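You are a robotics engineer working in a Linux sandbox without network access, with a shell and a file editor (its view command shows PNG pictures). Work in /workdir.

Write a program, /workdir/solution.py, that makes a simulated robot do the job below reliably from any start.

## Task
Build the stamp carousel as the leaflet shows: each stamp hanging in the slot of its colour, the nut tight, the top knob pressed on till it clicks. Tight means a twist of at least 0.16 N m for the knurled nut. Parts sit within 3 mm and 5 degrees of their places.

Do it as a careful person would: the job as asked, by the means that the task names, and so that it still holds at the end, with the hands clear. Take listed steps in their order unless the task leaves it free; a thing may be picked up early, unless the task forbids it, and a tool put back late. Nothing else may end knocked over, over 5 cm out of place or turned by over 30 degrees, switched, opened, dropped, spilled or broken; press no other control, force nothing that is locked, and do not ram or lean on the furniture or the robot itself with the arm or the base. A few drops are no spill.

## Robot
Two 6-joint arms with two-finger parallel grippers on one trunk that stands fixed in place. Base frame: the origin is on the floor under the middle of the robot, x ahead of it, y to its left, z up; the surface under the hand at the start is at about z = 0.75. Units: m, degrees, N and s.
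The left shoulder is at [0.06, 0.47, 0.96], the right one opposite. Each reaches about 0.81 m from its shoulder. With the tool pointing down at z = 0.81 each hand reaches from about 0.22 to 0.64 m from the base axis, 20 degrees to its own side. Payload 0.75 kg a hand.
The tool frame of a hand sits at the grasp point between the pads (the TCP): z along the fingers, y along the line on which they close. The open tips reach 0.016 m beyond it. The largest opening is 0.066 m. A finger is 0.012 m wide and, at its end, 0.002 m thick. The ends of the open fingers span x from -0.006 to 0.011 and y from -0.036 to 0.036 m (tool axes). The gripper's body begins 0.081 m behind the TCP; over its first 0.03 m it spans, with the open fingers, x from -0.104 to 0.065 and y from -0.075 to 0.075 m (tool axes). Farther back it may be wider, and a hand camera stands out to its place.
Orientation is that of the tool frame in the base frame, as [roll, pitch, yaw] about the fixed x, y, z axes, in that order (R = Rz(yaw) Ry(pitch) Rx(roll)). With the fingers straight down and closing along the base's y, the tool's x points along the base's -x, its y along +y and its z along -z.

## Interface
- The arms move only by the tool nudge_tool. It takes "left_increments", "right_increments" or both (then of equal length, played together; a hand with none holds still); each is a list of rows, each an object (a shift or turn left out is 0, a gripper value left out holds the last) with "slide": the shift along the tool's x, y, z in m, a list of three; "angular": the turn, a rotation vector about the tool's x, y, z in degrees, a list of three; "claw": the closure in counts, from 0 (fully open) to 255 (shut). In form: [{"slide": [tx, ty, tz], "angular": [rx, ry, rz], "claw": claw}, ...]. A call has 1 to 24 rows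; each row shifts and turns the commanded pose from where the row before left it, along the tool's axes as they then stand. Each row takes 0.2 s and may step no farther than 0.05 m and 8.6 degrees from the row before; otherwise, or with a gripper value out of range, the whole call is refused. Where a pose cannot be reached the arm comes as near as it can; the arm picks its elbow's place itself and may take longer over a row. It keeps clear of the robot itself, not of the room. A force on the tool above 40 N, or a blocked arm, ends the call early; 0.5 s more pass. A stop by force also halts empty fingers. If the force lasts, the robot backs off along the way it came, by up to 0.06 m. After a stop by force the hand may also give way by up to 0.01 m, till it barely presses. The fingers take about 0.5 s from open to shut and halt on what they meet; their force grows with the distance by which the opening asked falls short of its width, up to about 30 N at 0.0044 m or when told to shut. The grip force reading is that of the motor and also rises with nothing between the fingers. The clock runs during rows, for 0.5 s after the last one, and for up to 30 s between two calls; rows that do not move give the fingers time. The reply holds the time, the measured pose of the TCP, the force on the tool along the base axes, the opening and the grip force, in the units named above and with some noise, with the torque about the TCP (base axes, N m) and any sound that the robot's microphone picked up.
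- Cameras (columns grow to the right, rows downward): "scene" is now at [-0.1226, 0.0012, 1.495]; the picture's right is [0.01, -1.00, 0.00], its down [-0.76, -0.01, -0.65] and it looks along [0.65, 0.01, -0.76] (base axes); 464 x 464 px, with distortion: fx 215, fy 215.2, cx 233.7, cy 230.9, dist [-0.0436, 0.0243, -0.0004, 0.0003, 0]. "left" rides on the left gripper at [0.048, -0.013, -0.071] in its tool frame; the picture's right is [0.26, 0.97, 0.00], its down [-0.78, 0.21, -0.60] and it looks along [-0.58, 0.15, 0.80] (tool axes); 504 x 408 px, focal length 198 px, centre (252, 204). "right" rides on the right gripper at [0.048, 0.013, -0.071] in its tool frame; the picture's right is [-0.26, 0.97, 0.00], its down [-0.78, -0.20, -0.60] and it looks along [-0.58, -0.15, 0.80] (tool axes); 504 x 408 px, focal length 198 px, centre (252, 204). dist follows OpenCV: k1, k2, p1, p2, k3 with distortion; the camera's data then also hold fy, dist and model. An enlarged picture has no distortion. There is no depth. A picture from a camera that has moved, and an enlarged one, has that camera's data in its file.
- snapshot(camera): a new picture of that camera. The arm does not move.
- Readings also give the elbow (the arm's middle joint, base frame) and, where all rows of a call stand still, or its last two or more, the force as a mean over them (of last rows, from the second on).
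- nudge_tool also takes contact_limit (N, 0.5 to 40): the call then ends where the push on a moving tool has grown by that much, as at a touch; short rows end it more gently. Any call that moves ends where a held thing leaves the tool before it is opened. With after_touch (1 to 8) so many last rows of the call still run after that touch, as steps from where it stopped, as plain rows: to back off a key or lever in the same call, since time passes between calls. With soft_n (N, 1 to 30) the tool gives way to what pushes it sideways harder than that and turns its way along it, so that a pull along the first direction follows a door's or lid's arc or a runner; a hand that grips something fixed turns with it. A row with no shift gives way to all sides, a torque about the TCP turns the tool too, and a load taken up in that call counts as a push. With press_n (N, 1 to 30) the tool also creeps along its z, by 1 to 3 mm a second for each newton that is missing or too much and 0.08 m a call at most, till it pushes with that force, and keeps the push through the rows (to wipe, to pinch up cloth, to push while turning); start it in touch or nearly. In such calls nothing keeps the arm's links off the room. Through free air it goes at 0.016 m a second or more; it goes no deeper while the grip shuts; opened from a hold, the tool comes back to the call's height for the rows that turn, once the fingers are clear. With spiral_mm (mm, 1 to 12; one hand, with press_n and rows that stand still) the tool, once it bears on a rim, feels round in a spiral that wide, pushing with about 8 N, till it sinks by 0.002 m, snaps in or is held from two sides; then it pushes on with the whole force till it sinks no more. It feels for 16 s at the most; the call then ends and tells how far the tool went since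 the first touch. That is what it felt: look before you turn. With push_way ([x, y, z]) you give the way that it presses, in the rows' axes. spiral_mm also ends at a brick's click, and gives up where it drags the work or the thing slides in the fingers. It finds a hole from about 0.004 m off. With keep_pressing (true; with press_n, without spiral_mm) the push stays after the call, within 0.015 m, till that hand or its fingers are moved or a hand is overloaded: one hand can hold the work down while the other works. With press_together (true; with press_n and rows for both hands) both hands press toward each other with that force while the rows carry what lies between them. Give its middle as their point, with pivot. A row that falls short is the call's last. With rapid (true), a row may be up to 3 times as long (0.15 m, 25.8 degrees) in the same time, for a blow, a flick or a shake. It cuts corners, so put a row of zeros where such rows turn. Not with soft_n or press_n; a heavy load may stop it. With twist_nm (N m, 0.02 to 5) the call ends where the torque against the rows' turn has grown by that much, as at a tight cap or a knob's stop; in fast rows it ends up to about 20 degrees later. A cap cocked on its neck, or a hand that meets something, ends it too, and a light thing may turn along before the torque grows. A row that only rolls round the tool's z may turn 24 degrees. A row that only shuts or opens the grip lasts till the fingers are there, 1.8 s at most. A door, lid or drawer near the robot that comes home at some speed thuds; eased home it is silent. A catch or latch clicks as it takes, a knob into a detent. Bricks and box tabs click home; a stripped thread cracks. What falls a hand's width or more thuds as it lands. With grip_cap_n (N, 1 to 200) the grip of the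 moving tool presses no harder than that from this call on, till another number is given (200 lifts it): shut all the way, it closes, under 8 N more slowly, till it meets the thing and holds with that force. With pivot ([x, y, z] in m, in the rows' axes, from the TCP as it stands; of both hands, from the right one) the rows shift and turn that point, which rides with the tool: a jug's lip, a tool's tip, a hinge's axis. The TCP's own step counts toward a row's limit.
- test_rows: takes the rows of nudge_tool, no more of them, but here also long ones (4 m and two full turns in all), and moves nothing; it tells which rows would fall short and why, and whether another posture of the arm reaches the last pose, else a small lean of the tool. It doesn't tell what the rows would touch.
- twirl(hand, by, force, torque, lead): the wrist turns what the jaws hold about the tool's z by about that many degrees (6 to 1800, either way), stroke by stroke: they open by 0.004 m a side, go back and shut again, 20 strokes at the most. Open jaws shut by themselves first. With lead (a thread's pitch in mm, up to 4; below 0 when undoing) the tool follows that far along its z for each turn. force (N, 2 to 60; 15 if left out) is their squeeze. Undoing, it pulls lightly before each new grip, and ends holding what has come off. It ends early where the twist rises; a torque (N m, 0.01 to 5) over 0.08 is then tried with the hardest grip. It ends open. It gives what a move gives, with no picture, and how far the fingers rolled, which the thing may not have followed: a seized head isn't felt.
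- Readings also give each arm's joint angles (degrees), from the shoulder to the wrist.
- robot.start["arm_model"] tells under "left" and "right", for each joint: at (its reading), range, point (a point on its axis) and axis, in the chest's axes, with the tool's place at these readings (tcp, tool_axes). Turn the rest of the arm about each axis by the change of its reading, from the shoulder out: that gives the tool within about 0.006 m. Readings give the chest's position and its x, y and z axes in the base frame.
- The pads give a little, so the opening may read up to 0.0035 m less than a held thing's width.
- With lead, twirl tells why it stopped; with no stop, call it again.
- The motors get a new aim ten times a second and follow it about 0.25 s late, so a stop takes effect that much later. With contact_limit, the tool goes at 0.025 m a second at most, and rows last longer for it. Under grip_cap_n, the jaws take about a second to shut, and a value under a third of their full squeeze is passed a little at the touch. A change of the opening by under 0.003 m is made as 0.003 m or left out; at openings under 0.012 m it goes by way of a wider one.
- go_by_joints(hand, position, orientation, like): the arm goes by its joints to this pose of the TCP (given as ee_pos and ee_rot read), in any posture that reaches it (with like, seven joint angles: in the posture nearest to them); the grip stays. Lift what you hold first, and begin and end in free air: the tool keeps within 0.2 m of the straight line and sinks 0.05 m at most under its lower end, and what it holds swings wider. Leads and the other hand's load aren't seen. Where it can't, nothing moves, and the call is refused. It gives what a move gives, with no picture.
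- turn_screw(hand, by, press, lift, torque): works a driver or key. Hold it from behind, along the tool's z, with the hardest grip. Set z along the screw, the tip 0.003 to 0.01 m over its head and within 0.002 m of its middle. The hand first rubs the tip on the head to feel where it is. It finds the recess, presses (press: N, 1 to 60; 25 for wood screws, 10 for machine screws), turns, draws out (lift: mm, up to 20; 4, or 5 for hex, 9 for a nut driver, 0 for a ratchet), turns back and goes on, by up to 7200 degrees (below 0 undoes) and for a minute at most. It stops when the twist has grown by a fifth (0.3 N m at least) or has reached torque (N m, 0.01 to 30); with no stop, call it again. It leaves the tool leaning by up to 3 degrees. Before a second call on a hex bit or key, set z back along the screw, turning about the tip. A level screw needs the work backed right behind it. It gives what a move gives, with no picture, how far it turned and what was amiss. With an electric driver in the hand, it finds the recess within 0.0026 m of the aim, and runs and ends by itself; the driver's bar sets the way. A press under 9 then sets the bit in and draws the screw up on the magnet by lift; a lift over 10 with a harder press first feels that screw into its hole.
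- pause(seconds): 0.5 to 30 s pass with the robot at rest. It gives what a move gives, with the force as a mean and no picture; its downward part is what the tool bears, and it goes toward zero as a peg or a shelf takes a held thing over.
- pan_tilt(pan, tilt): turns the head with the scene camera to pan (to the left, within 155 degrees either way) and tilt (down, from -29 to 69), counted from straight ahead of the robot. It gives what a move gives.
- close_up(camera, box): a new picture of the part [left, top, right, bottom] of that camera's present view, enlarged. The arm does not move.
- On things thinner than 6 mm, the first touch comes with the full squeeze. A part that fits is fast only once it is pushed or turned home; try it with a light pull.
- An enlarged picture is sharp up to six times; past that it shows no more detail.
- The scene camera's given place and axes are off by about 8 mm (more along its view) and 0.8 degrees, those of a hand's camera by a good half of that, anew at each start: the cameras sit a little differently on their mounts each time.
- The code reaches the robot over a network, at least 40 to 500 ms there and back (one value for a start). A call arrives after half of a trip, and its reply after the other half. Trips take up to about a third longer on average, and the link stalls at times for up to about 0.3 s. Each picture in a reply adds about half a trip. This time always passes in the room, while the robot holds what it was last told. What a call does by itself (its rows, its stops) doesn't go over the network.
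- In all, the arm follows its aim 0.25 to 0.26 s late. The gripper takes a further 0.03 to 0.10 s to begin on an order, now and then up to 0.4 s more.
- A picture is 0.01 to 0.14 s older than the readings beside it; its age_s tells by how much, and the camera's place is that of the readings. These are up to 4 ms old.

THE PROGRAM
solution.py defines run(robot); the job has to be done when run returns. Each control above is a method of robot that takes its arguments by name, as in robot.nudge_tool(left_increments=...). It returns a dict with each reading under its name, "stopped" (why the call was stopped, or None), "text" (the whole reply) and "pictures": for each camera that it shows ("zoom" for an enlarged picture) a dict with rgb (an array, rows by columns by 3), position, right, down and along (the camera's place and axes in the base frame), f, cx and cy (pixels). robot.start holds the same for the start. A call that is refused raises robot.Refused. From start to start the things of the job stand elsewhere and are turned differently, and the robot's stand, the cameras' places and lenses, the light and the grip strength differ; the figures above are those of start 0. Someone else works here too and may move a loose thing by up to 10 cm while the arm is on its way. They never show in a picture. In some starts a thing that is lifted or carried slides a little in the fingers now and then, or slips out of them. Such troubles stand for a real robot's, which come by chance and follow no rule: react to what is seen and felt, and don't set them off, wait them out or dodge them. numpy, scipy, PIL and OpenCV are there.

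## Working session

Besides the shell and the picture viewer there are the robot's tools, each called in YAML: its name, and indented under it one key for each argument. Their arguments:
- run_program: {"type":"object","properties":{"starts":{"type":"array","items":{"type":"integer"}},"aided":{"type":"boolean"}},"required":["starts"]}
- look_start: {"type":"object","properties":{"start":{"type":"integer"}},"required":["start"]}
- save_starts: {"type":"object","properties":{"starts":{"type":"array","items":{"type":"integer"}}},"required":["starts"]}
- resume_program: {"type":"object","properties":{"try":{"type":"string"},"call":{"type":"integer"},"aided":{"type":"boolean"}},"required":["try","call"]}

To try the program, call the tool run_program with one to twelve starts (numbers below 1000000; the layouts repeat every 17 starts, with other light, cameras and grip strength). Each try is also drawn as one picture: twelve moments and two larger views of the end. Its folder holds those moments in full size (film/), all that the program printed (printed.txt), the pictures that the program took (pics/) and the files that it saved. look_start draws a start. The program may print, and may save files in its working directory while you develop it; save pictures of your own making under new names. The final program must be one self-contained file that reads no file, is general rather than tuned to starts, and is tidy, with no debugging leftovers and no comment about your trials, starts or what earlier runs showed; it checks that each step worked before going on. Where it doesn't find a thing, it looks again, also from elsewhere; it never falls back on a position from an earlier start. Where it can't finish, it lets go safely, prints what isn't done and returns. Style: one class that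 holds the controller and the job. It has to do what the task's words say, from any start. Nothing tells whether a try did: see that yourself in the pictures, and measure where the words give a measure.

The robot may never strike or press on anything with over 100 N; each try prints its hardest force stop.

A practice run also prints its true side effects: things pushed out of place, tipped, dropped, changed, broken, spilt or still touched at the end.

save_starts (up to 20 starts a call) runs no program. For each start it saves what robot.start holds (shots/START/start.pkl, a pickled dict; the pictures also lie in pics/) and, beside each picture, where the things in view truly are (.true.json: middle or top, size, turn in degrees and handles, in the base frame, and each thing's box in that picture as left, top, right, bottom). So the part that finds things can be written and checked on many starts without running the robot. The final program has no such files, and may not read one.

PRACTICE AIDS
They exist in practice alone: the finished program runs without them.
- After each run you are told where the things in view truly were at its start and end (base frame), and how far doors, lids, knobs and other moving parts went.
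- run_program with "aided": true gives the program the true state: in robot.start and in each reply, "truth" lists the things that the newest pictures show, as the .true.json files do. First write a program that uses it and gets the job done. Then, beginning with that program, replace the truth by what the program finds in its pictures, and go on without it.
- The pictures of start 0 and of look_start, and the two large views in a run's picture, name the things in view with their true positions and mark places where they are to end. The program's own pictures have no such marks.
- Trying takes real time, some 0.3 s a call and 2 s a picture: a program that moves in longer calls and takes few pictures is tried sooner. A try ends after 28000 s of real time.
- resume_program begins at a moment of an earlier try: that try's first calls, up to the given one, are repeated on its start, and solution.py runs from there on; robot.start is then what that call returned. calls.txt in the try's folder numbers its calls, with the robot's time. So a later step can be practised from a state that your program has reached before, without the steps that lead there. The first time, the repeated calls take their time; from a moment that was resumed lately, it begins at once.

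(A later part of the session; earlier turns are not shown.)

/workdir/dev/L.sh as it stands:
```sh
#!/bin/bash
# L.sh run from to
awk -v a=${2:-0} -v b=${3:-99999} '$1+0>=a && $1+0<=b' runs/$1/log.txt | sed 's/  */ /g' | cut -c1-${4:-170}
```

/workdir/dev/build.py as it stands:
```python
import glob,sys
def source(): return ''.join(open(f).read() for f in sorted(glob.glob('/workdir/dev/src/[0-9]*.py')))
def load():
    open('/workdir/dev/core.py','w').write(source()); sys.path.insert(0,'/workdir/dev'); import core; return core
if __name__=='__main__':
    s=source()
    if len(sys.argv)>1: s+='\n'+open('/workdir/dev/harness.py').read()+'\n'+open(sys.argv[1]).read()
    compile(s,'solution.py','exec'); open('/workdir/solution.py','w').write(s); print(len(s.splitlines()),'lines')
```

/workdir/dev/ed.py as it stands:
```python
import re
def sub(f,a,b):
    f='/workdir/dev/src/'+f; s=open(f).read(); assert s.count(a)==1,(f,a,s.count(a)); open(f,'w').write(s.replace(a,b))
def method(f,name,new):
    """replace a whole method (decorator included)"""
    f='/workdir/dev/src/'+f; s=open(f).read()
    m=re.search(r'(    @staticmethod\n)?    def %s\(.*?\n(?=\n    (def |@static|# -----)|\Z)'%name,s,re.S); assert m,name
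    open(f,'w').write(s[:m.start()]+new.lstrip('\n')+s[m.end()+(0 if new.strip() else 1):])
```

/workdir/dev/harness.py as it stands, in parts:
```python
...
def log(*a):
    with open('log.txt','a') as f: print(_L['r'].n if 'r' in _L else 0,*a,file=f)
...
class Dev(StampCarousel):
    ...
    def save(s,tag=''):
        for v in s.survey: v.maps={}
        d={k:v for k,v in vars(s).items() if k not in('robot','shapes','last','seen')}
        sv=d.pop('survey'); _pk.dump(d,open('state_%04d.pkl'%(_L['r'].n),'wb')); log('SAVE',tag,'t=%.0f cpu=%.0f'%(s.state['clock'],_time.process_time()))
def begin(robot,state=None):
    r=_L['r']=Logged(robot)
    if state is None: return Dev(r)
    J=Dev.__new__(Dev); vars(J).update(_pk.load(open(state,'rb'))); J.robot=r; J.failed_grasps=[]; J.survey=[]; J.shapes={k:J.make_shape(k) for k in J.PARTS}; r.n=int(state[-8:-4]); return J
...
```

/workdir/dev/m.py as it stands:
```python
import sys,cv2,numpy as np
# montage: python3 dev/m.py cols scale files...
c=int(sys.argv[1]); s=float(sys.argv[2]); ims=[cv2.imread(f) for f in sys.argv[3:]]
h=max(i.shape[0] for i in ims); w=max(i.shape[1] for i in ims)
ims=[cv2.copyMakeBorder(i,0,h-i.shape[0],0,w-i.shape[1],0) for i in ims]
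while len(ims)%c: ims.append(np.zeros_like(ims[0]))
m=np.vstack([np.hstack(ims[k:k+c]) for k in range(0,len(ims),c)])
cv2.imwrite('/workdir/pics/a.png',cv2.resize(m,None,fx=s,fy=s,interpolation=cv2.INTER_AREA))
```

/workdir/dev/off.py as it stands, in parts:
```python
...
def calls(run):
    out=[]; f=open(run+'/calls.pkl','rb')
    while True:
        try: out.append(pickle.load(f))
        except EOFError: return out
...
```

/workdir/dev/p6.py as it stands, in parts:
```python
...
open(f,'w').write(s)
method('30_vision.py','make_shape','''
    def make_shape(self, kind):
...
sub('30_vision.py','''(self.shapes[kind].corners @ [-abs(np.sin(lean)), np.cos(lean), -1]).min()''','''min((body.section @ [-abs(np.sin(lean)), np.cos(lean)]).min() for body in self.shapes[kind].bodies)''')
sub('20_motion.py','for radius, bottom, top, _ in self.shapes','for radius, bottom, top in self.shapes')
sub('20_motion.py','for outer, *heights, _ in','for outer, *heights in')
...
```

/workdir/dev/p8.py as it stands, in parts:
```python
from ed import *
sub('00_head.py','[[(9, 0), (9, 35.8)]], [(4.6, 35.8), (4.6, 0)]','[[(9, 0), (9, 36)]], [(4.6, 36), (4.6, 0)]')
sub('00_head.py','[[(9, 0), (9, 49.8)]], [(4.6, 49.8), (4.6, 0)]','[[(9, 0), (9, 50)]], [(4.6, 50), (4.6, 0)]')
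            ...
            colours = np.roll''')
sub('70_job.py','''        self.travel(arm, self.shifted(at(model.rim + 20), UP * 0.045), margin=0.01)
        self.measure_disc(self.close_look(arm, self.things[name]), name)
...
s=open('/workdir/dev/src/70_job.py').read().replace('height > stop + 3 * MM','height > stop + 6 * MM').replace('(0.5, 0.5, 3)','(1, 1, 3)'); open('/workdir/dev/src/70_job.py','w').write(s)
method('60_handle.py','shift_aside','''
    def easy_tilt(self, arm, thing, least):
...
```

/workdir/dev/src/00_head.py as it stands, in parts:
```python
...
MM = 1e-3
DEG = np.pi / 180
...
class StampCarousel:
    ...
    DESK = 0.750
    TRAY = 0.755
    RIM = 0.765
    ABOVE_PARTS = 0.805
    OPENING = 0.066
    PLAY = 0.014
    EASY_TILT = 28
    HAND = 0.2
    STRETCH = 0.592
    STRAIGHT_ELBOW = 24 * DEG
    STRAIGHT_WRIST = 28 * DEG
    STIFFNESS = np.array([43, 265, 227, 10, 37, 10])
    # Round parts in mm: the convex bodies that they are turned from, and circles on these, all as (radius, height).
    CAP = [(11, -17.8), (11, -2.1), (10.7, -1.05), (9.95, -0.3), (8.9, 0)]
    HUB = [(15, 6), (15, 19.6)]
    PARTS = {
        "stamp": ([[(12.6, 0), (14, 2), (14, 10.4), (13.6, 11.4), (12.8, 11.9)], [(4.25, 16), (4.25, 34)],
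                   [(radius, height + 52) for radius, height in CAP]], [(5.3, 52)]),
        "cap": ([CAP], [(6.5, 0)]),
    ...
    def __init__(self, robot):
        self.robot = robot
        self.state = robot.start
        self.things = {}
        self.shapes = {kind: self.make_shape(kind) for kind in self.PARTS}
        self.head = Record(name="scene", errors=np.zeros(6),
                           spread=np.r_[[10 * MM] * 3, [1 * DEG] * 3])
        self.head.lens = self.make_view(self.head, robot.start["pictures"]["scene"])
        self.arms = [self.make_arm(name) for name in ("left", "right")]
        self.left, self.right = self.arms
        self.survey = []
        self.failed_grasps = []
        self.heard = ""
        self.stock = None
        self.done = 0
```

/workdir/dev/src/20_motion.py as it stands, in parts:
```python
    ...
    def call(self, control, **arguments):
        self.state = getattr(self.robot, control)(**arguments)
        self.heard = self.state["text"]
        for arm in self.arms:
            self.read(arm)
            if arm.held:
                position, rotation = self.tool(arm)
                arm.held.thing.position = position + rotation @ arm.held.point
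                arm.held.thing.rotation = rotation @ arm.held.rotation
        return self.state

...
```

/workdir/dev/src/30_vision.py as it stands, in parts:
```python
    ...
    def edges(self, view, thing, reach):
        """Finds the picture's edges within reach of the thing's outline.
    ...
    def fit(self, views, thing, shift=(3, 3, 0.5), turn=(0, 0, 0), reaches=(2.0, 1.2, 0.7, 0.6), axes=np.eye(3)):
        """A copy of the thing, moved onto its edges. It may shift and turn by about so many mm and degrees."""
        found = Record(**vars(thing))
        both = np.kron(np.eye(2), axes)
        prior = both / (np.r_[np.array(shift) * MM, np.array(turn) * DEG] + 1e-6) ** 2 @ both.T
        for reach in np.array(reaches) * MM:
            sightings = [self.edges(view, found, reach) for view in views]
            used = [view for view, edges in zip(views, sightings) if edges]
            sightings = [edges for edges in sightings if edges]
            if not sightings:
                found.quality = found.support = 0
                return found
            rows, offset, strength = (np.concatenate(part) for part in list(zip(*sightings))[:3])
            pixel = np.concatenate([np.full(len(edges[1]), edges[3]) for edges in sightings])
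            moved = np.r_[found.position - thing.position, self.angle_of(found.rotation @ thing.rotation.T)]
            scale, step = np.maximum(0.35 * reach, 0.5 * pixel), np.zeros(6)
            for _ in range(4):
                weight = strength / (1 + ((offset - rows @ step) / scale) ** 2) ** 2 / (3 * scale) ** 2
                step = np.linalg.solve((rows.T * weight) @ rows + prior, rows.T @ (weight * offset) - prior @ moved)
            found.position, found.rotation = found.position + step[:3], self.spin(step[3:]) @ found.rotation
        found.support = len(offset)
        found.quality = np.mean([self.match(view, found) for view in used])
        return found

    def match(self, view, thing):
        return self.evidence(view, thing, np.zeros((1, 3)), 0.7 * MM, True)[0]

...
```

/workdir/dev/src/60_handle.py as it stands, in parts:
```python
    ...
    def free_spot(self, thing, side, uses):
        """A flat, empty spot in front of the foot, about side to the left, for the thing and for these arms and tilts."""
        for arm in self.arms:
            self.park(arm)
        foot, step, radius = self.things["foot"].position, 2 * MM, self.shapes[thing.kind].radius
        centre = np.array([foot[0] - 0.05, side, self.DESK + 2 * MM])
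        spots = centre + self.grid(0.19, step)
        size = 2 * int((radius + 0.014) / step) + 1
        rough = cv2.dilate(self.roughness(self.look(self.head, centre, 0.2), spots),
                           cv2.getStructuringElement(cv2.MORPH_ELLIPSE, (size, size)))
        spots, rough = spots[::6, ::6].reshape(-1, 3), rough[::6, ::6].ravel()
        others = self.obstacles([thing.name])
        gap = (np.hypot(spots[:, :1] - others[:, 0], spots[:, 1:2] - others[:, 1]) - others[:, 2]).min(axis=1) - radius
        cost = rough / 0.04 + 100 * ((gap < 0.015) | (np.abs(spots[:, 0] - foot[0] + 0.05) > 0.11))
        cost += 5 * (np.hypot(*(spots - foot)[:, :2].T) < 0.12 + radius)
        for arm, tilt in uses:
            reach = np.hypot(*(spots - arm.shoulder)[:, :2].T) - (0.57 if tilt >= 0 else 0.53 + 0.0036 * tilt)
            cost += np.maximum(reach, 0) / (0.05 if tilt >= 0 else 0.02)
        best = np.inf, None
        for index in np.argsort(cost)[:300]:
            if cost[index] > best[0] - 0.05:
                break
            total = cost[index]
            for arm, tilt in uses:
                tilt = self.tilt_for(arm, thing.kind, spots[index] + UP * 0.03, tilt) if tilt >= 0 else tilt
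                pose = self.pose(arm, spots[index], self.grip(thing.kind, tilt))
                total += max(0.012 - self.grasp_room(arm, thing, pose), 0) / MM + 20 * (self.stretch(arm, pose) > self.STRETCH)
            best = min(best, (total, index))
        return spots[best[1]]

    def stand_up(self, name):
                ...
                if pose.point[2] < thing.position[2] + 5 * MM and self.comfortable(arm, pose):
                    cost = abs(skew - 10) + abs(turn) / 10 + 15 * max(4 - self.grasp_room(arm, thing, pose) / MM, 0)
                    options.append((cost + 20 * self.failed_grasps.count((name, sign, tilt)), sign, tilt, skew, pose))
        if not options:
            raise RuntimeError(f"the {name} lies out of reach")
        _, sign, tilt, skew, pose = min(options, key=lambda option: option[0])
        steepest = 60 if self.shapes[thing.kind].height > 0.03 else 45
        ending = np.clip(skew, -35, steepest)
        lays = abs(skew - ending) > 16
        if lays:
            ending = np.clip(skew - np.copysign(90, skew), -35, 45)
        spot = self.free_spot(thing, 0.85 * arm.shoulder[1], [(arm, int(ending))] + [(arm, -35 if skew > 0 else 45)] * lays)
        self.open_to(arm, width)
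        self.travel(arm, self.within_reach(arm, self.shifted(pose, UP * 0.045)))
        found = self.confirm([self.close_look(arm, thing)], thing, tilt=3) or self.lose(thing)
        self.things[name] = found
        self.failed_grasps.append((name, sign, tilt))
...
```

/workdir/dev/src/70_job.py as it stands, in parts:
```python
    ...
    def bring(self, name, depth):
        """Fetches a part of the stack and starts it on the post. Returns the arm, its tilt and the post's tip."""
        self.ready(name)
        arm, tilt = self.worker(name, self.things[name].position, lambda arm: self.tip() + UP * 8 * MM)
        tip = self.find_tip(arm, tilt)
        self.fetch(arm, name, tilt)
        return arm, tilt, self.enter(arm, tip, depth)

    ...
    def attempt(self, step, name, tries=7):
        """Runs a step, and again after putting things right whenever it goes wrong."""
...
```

View /workdir/pics/a.png

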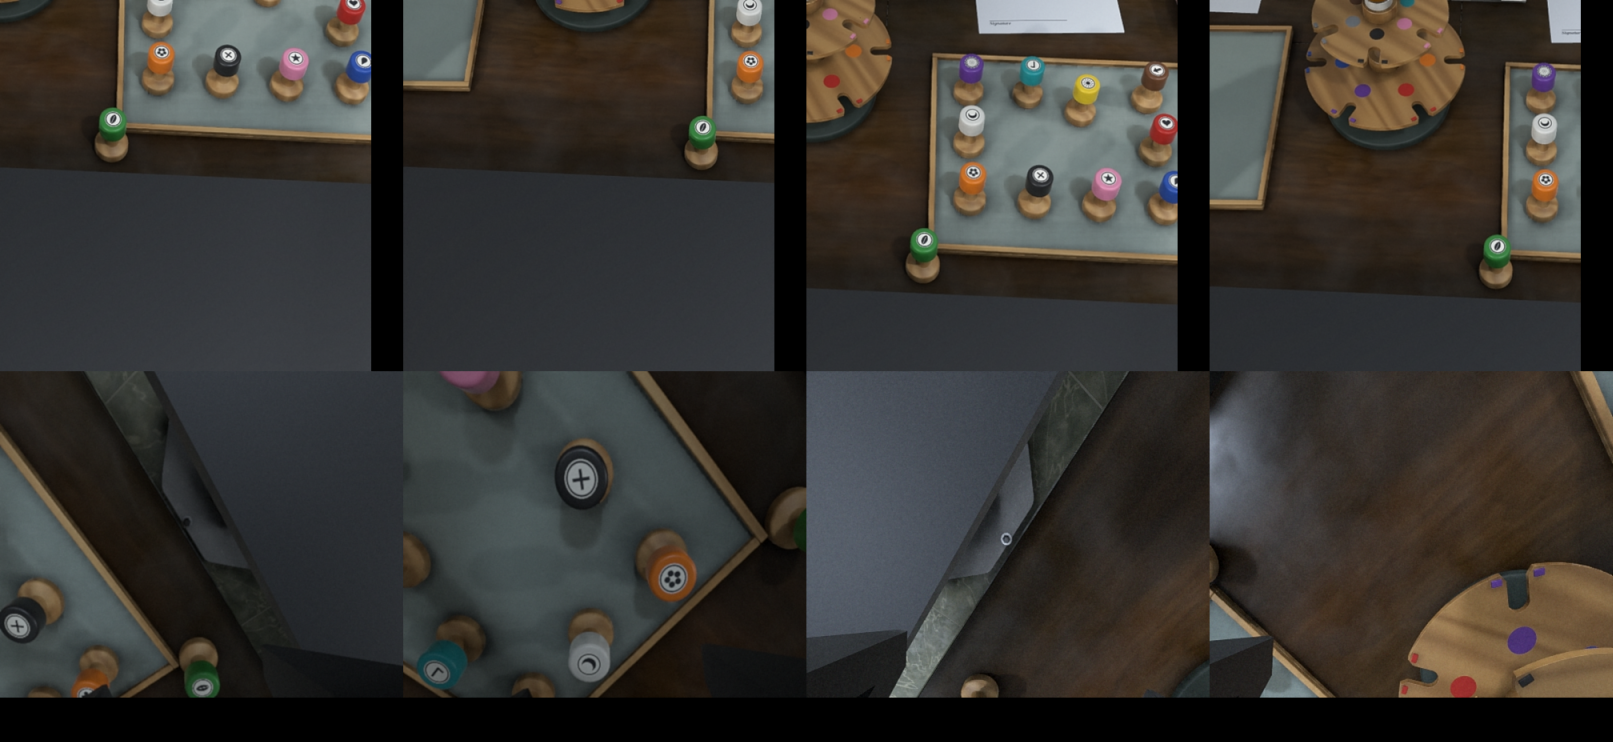

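```bash
cd /workdir/dev; cat > p9.py <<'E'
from ed import *
sub('30_vision.py',"found.quality = np.mean([self.match(view, found) for view in used])","found.quality = np.average([self.match(view, found) for view in used], weights=[len(edges[1]) for edges in sightings])")
sub('60_handle.py',"lays = abs(skew - ending) > 16","lays = bool(abs(skew - ending) > 16)")
E
python3 p9.py; cat > e10.py <<'E'
def run(robot):
    J=begin(robot,'/workdir/runs/021_start33/state_0450.pkl'); J.heard=''; J.stock=np.array([.35,-.15,.755])
    J.things['knob'].place='lost'; J.things['knob'].position=np.array([.35,-.27,.8])
    try: J.attempt(J.press_on,'knob',1)
    except Exception: log('CRASH',_tb.format_exc())
    J.save('end')
E
cd ..; python3 dev/build.py dev/e10.py
```

```text
1922 lines
```

resume_program:
  try: "021_start33"
  call: 450

```text
start 33: the program ran to its end; ended at 1044 s after 40 calls; force stops 0; side effects: car ball is still touched; picture: runs/029_start33/film.png
truly, at the start (base frame, m): carousel foot middle [0.418, 0.103, 0.839], turned 128.0 degrees; short sleeve middle [0.47, -0.123, 0.768], turned 30.0 degrees; large slotted disc middle [0.386, 0.449, 0.764], turned -88.0 degrees; knob stamp middle [0.355, -0.213, 0.781], turned -90.0 degrees; knob stamp middle [0.297, -0.045, 0.781], turned -53.0 degrees; knob stamp middle [0.395, -0.149, 0.781], turned -91.0 degrees; knob stamp middle [0.237, -0.003, 0.776], turned -112.0 degrees; knob stamp middle [0.297, -0.213, 0.781], turned 58.0 degrees; knob stamp middle [0.413, -0.045, 0.781], turned 95.0 degrees; long sleeve middle [0.32, -0.263, 0.78], turned 146.0 degrees; small slotted disc middle [0.392, 0.282, 0.764], turned -88.0 degrees; knob stamp middle [0.297, -0.157, 0.781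], turned -90.0 degrees; knob stamp middle [0.413, -0.101, 0.781], turned -53.0 degrees; knob stamp middle [0.355, -0.045, 0.781], turned -16.0 degrees; knob stamp middle [0.413, -0.213, 0.781], turned 21.0 degrees; knob stamp middle [0.357, -0.314, 0.781], turned -82.0 degrees
truly, at the end (base frame, m): carousel foot middle [0.417, 0.105, 0.839], turned 110.0 degrees; large slotted disc middle [0.417, 0.105, 0.814], turned -146.0 degrees; knob stamp middle [0.355, -0.211, 0.781], turned -91.0 degrees; knob stamp middle [0.298, -0.043, 0.781], turned -53.0 degrees; knob stamp middle [0.395, -0.148, 0.781], turned -92.0 degrees; knob stamp middle [0.237, -0.003, 0.776], turned -112.0 degrees; knob stamp middle [0.297, -0.211, 0.781], turned 57.0 degrees; knob stamp middle [0.414, -0.044, 0.781], turned 95.0 degrees; long sleeve middle [0.417, 0.105, 0.849], turned 174.0 degrees; small slotted disc middle [0.417, 0.105, 0.884], turned -121.0 degrees; knob stamp middle [0.297, -0.155, 0.781], turned -91.0 degrees; knob stamp middle [0.413, -0.1, 0.781], turned -53.0 degrees; knob stamp middle [0.356, -0.043, 0.781], turned -16.0 degrees; knob stamp middle [0.413, -0.212, 0.781], turned 21.0 degrees; knob stamp middle [0.355, -0.312, 0.781], turned -87.0 degrees; knob stamp middle [0.297, -0.099, 0.781], turned 95.0 degrees
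```

```bash
cd /workdir; dev/L.sh 029_start33 0 9999 220| tail -40; ls runs/029_start33/dbg; python3 dev/m.py 3 1 runs/029_start33/dbg/*
```

```text
 File "solution.py", line 1920, in run
 try: J.attempt(J.press_on,'knob',1)
 ~~~~~~~~~^^^^^^^^^^^^^^^^^^^^^
 File "solution.py", line 1898, in _attempt
 return StampCarousel.attempt(s,step,name,*a)
 ~~~~~~~~~~~~~~~~~~~~~^^^^^^^^^^^^^^^^
 File "solution.py", line 1783, in attempt
 return step(name)
 File "solution.py", line 1610, in press_on
 arm, tilt, point = self.bring(name, 4 * MM)
 ~~~~~~~~~~^^^^^^^^^^^^^^
 File "solution.py", line 1536, in bring
 self.ready(name)
 ~~~~~~~~~~^^^^^^
 File "solution.py", line 1424, in ready
 self.stand_up(name)
 ~~~~~~~~~~~~~^^^^^^
 File "solution.py", line 1890, in f
 r=getattr(StampCarousel,name)(s,*a,**k); t=fmt(r)
 File "solution.py", line 1415, in stand_up
 self.put_down(arm, spot[:2], ending)
 ~~~~~~~~~~~~~^^^^^^^^^^^^^^^^^^^^^^^
 File "solution.py", line 1890, in f
 r=getattr(StampCarousel,name)(s,*a,**k); t=fmt(r)
 File "solution.py", line 1343, in put_down
 self.move(arm, lowered(self.DESK - 1.5 * MM), pace=4 * MM)
 ~~~~~~~~~^^^^^^^^^^^^^^^^^^^^^^^^^^^^^^^^^^^^^^^^^^^^^^^^^
 File "solution.py", line 1875, in move
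 r=super().move(arm,pose,*a,**k)
 File "solution.py", line 354, in move
 self.follow(arm, self.between(arm, self.present(arm, pose.local), pose, pace), **options)
 ~~~~~~~~~~~^^^^^^^^^^^^^^^^^^^^^^^^^^^^^^^^^^^^^^^^^^^^^^^^^^^^^^^^^^^^^^^^^^^^^^^^^^^^^^
 File "solution.py", line 337, in follow
 self.send(arm, commands, rest, **options)
 ~~~~~~~~~^^^^^^^^^^^^^^^^^^^^^^^^^^^^^^^^
 File "solution.py", line 324, in send
 raise RuntimeError(f"the {arm.name} arm stopped: {reply['stopped'] or 'out of reach'}")
RuntimeError: the right arm stopped: out of reach

490 SAVE end t=1044 cpu=5
0469_inspect0_knob.jpg
0469_inspect1_knob.jpg
0474_inspect0_knob.jpg
0474_inspect1_knob.jpg
0479_confirm0_knob.jpg
0485_hold_knob.jpg
0488_hold_knob.jpg
```

View /workdir/pics/a.png

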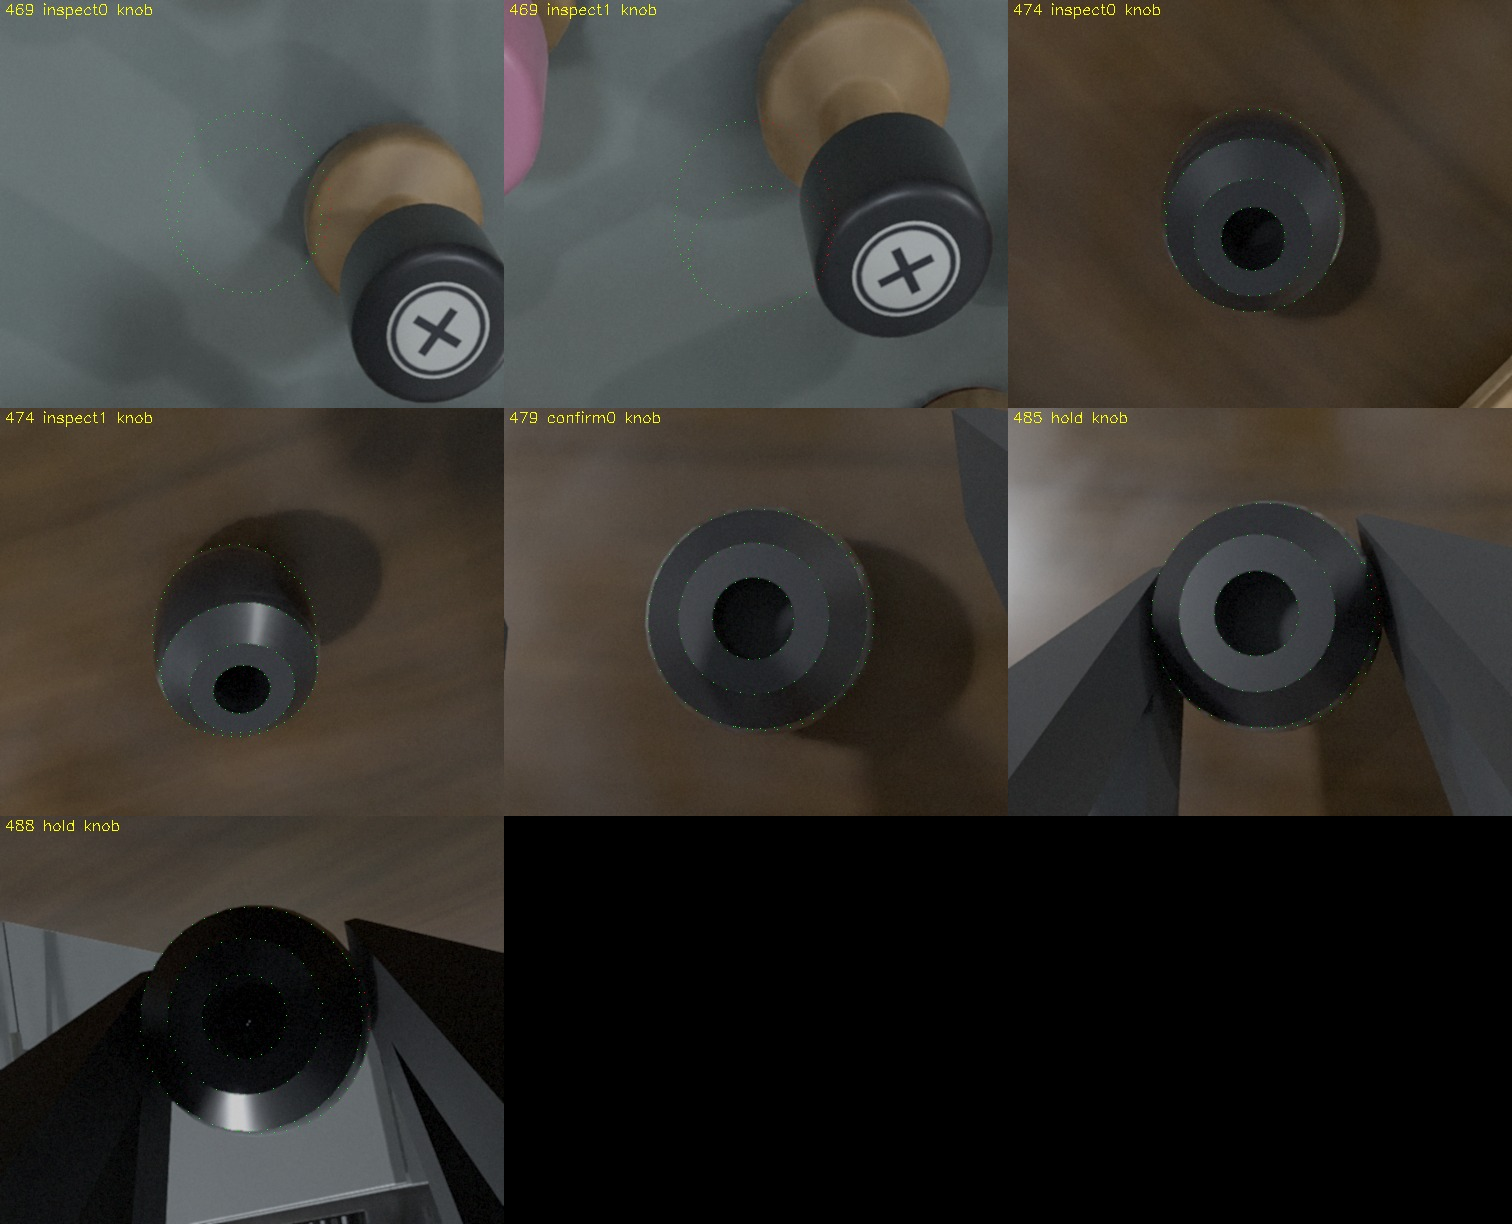

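```bash
cd /workdir; grep -v "^ " runs/029_start33/log.txt | cut -c1-330 | head -30; python3 - <<'E'
import sys; sys.path.insert(0,'dev')
from off import *
L=calls('runs/029_start33')
for n,kw,r in L[-6:]:
    print(n,{k:r[k] for k in r if k.startswith('right_')})
E
```

```text
450 SAVE before press_on knob t=960 cpu=0
450 >find knob
450 >scan [ 200. -420.] [ 500. -120.]
469 inspect knob [ 320.  -103.3  763. ] NONE
474 inspect knob [ 415.2 -386.9  763. ] q0.80 m0.72 [ 415.8 -388.3  764.4] 777.3 axis [  -0.7    0.7 -100. ]
474 >stand_up knob
474 >free_spot knob -0.39949999999999997
476 <free_spot [ 261.9 -589.5  752. ]
479 confirm knob q0.80 [ 0.1 -0.2 -0. ] [-0.3 -0.5] yaw 0.0
480   settle [ 0.9 -0.  -1.6] -> [ 0.9 -0.  -1.6] 0
481   move [ 416.  -388.8  780. ] [ 0.6  0.3 -1.8] F [-11.7  -2.7   5.5]
482   settle [ 0.6  0.3 -1.8] -> [ 0.6 -0.1 -0.3] 1
484   move [ 416.  -388.5  797.3] [ 0.8  0.5 -0.7] F [14.6  2.6 -7.6]
485 hold right knob q0.77 w24.4 [10.5  0.3 -2.8] d [ 0.3  0.3 -0.6] [-0.2 -0.8 -0.1]
485 >put_down right [ 261.9 -589.5] 45.0
488 hold right knob q0.62 w24.4 [10.5  0.3 -2.6] d [0.  0.  0.2] [-0.2 -1.  -0.2]
489 TEXT nudge_tool ["right hand out of reach, approached as far as the arm can: row 3 (row 3: the arm would meet the robot's body; short by 0.004 m and 0.0 degrees)"]
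490 TROUBLE the right arm stopped: out of reach | press_on:1610 bring:1536 ready:1424 stand_up:1415 put_down:1343 move:1875 move:354 follow:337 send:324
490 CRASH Traceback (most recent call last):
RuntimeError: the right arm stopped: out of reach

490 SAVE end t=1044 cpu=5
close_up {}
nudge_tool {'right_ee_pos': [0.2816, -0.5856, 0.8623], 'right_ee_rot': [-177.4, 40.5, 156.6], 'right_ft_force': [11.2, -4.9, -5.1], 'right_torque': [0.19, 0.26, -0.06], 'right_width': 0.0244, 'right_finger_force': 33.1, 'right_joint angles': [-27.7, -20.5, 0.0, 166.2, -2.0, -6.3, -1.4], 'right_elbow': [0.0169, -0.4471, 1.2622]}
nudge_tool {'right_ee_pos': [0.2727, -0.5858, 0.7918], 'right_ee_rot': [-179.1, 44.7, 153.8], 'right_ft_force': [-2.1, 2.3, 13.1], 'right_mean force': [-3.4, 3.11, 10.69], 'right_torque': [0.23, 0.41, -0.01], 'right_width': 0.0244, 'right_finger_force': 32.8, 'right_joint angles': [-30.0, 16.3, 0.0, 171.3, -2.2, -52.3, -1.4], 'right_elbow': [0.1821, -0.5411, 1.2309]}
close_up {}
nudge_tool {'right_ee_pos': [0.2725, -0.5858, 0.7884], 'right_ee_rot': [-179.1, 44.8, 153.8], 'right_ft_force': [-0.5, 3.3, 13.6], 'right_torque': [0.21, 0.36, -0.08], 'right_width': 0.0244, 'right_finger_force': 33.7, 'right_joint angles': [-30.1, 18.3, 0.0, 171.2, -2.2, -54.3, -1.5], 'right_elbow': [0.1909, -0.546, 1.226]}
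go_by_joints {'right_ee_pos': [0.2727, -0.586, 0.7885], 'right_ee_rot': [-179.1, 44.8, 153.7], 'right_ft_force': [-2.4, -2.5, -5.9], 'right_torque': [-0.08, -0.21, 0.08], 'right_width': 0.0244, 'right_finger_force': 32.7, 'right_joint angles': [-30.0, 18.3, 0.0, 171.2, -2.1, -54.3, -1.5], 'right_elbow': [0.1909, -0.5449, 1.2258]}
```

View /workdir/runs/029_start33/film.png

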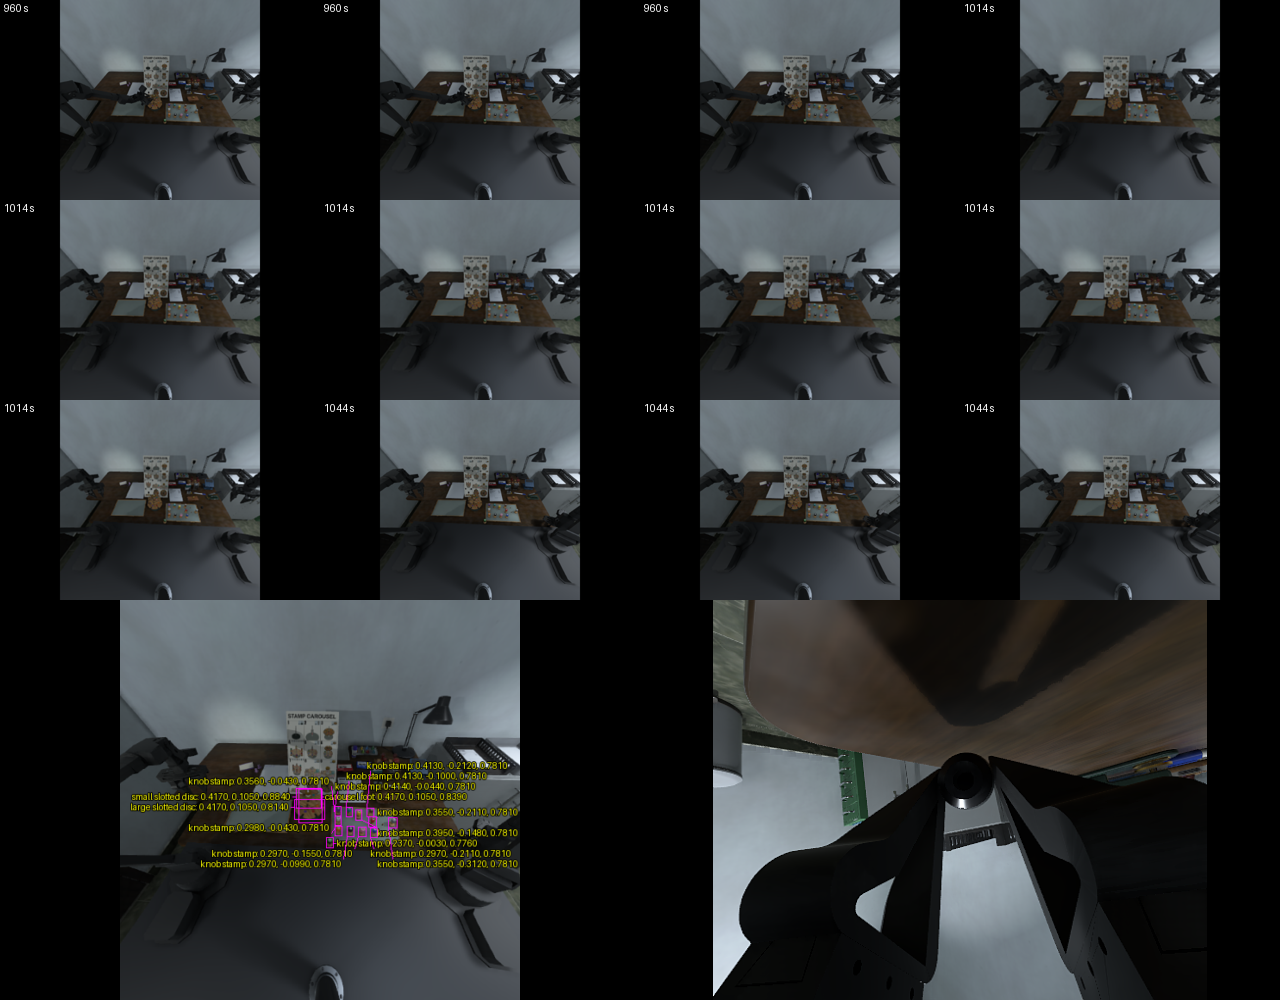

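```bash
cd /workdir/dev; cat > p9.py <<'E'
from ed import *
sub('60_handle.py',"""            reach = np.hypot(*(spots - arm.shoulder)[:, :2].T) - (0.57 if tilt >= 0 else 0.53 + 0.0036 * tilt)
            cost += np.maximum(reach, 0) / (0.05 if tilt >= 0 else 0.02)
""","""            reach, wrist = np.hypot(*(spots - arm.shoulder)[:, :2].T), self.HAND * np.sin(tilt * DEG)
            cost += np.maximum(reach - (0.57 if tilt >= 0 else 0.52 + wrist), 0) / (0.05 if tilt >= 0 else 0.02)
            cost += np.maximum(self.FOLDED + wrist - reach, 0) / 0.01
""")
sub('00_head.py',"    STRETCH = 0.592\n","    STRETCH = 0.592\n    FOLDED = 0.21\n")
sub('20_motion.py','self.heard = self.state["text"]','self.heard += self.state["text"]')
sub('70_job.py','''        arm, tilt, point = self.bring(name, 4 * MM)
''','''        self.heard = ""
        arm, tilt, point = self.bring(name, 4 * MM)
''')
E
python3 p9.py; cat > e10.py <<'E'
def run(robot):
    J=begin(robot,'/workdir/runs/021_start33/state_0450.pkl'); J.heard=''; J.stock=np.array([.35,-.15,.755])
    J.things['knob'].place='lost'; J.things['knob'].position=np.array([.416,-.388,.75])
    try: J.attempt(J.press_on,'knob',1)
    except Exception: log('CRASH',_tb.format_exc()[-300:])
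    J.save('end')
E
cd ..; python3 dev/build.py dev/e10.py
```

```text
1925 lines
```

resume_program:
  try: "021_start33"
  call: 450

```text
start 33: the program ran to its end; ended at 1154 s after 85 calls; force stops 1, the hardest at 43 N; side effects: car disc high is still touched; car ball is still touched; picture: runs/030_start33/film.png
truly, at the start (base frame, m): carousel foot middle [0.418, 0.103, 0.839], turned 128.0 degrees; short sleeve middle [0.47, -0.123, 0.768], turned 30.0 degrees; large slotted disc middle [0.386, 0.449, 0.764], turned -88.0 degrees; knob stamp middle [0.355, -0.213, 0.781], turned -90.0 degrees; knob stamp middle [0.297, -0.045, 0.781], turned -53.0 degrees; knob stamp middle [0.395, -0.149, 0.781], turned -91.0 degrees; knob stamp middle [0.237, -0.003, 0.776], turned -112.0 degrees; knob stamp middle [0.297, -0.213, 0.781], turned 58.0 degrees; knob stamp middle [0.413, -0.045, 0.781], turned 95.0 degrees; long sleeve middle [0.32, -0.263, 0.78], turned 146.0 degrees; small slotted disc middle [0.392, 0.282, 0.764], turned -88.0 degrees; knob stamp middle [0.297, -0.157, 0.781], turned -90.0 degrees; knob stamp middle [0.413, -0.101, 0.781], turned -53.0 degrees; knob stamp middle [0.355, -0.045, 0.781], turned -16.0 degrees; knob stamp middle [0.413, -0.213, 0.781], turned 21.0 degrees; knob stamp middle [0.357, -0.314, 0.781], turned -82.0 degrees
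truly, at the end (base frame, m): carousel foot middle [0.418, 0.105, 0.839], turned 110.0 degrees; large slotted disc middle [0.418, 0.105, 0.814], turned -147.0 degrees; knob stamp middle [0.355, -0.211, 0.781], turned -91.0 degrees; knob stamp middle [0.298, -0.043, 0.781], turned -53.0 degrees; knob stamp middle [0.395, -0.148, 0.781], turned -92.0 degrees; knob stamp middle [0.237, -0.003, 0.776], turned -112.0 degrees; knob stamp middle [0.297, -0.211, 0.781], turned 57.0 degrees; knob stamp middle [0.414, -0.044, 0.781], turned 95.0 degrees; long sleeve middle [0.418, 0.105, 0.849], turned 169.0 degrees; small slotted disc middle [0.418, 0.105, 0.885], turned -134.0 degrees; knob stamp middle [0.297, -0.155, 0.781], turned -91.0 degrees; knob stamp middle [0.413, -0.1, 0.781], turned -53.0 degrees; knob stamp middle [0.356, -0.043, 0.781], turned -16.0 degrees; knob stamp middle [0.413, -0.212, 0.781], turned 21.0 degrees; knob stamp middle [0.355, -0.312, 0.781], turned -87.0 degrees; knob stamp middle [0.297, -0.099, 0.781], turned 95.0 degrees
```

```bash
cd /workdir; grep -v "^ " runs/030_start33/log.txt | sed 's/  */ /g' | cut -c1-250 | head -70;  python3 dev/m.py 5 0.6 runs/030_start33/dbg/*
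```

```text
450 SAVE before press_on knob t=960 cpu=0
450 >find knob
457 inspect knob [ 416. -388. 763.] q0.79 m0.73 [ 416. -388.5 764.6] 777.5 axis [ 0.2 0.3 -100. ]
457 >stand_up knob
457 >free_spot knob -0.39949999999999997
459 <free_spot [ 429.9 -505.5 752. ]
462 confirm knob q0.83 [-0.2 -0.2 -0.1] [-0. -0.2] yaw 0.0
463 settle [ 0.3 0.3 -1.9] -> [ 0.3 0.3 -1.9] 0
464 move [ 415.8 -388.8 780. ] [ 0.6 0.2 -2.2] F [-12. -3.1 5.2]
465 settle [ 0.6 0.2 -2.2] -> [ 0.4 0. -1.2] 1
467 move [ 415.8 -388.7 797.5] [0.5 0.2 1.1] F [10.2 1.4 -8.3]
468 hold right knob q0.72 w24.6 [ 9.9 0.2 -2.6] d [ 0.1 0.2 -0.9] [-0.2 -0.7 -0.1]
468 >put_down right [ 429.9 -505.5] 45.0
471 hold right knob q0.80 w24.6 [ 9.9 0.2 -2.5] d [ 0. -0. 0.1] [-0.2 -0.7 -0.1]
472 move [ 429.9 -505.5 765.2] [ 1.4 0.6 -1.4] F [-5.9 -0.9 9.5]
475 move [ 428.6 -506. 805.8] [ 0.5 0.4 -0.6] F [ 9.2 -2.4 -11.5]
475 >find knob
480 inspect knob [ 442. -507.2 765.4] q0.58 m0.55 [ 437.9 -504. 765.6] 752.5 axis [ -0. 0. 100.]
480 >find_tip left 0
486 confirm foot q0.58 [-2.1 1.1 -0.4] [ 0. -0.] yaw 0.0
486 <find_tip [415.8 106.9 927.5]
486 >shift_aside knob left 0
486 >free_spot knob 0.04
488 <free_spot [271.8 54. 752. ]
488 PICK right knob 0 [ 437.9 -504. 752.6]
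491 confirm knob q0.63 [-0.4 0.1 0. ] [-0. 0.] yaw 0.0
493 confirm knob q0.65 [ 2. -1.6 0.2] [-0. -0.] yaw 0.0
494 settle [-0.2 0.1 -2. ] -> [-0.2 0.1 -2. ] 0
495 move [ 439.5 -505.5 752.8] [ 0.6 0.3 -1.7] F [2.1 0.7 6.2]
496 settle [ 0.6 0.3 -1.7] -> [ 0.1 0.2 -0.7] 1
498 move [ 439.8 -505.6 772.8] [1.6 0.6 0.3] F [-1.9 -0.7 -9.4]
499 hold right knob q0.52 w25.4 [ 0.5 2. 26. ] d [-1.7 2. -0.1] [-0.1 -9.4 0. ]
499 >put_down right [271.8 54. ]
502 hold right knob q0.44 w25.4 [ 0.8 2.1 25. ] d [ 0.2 0.2 -1. ] [-0.2 -0.2 -0. ]
503 move [271.8 54. 748.5] [ 1.9 7.1 -3.5] F [ -6.4 -20.9 5.3]
506 move [269.1 45.2 787.4] [-0.2 -1.4 -1.7] F [ 3.2 9.8 -7. ]
506 PICK left knob 0 [269.8 46.9 750. ]
512 confirm knob q0.53 [ 0.4 -1.1 0.1] [ 0. -0.] yaw 0.0
514 confirm knob q0.58 [-0.9 0.2 0. ] [-0. -0.] yaw 0.0
515 settle [-1.4 -0.2 -2.2] -> [-1.4 -0.2 -2.2] 0
516 move [269.3 46. 750.1] [-1.4 -0. -0.9] F [ 1. -3. 5.]
517 settle [-1.4 -0. -0.9] -> [-0.5 -0.1 -0.9] 1
519 move [270. 45.6 770.1] [ 0.5 -0.1 0.8] F [-1. 0.3 -8.6]
520 hold left knob q0.45 w26.9 [ 0.7 -1.7 24.9] d [-2.3 -1.7 -1.2] [ -0.1 -11.3 -0. ]
520 >enter left [415.8 106.9 927.5] 0.004
522 >foot_stays
523 <foot_stays True
524 hold left knob q0.52 w26.9 [-4.1 -1.2 27.6] d [-4.9 0.5 2.7] [ 0.1 -10.5 0. ]
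531 settle [ 13.4 -12.9 -0.7] -> [ 30.1 -21. 58.4] 6
533 hold left knob q0.36 w25.2 [-2.9 -2.3 26.8] d [ 1.2 -1.1 -0.8] [ -0. -10.1 -0. ]
534 TEXT nudge_tool ['stops so far: 1, the hardest at 43 N', 'stopped in row 5 (left hand): the force on the tool passed its limit at 43 N (the readings are from after the stop); the commanded pose is now the measured one']
535 TEXT go_by_joints ['stops so far: 1, the hardest at 43 N']
535 TROUBLE the left arm stopped: stopped in row 5 (left hand): the force on the tool passed its limit at 43 N (the readings are from after the stop); the commanded pose is now the measured one | press_on:1615 follow:338 send:325
535 CRASH 25, in send
RuntimeError: the left arm stopped: stopped in row 5 (left hand): the force on the tool passed its limit at 43 N (the readings are from after the stop); the commanded pose is now the measured one

535 SAVE end t=1154 cpu=5
```

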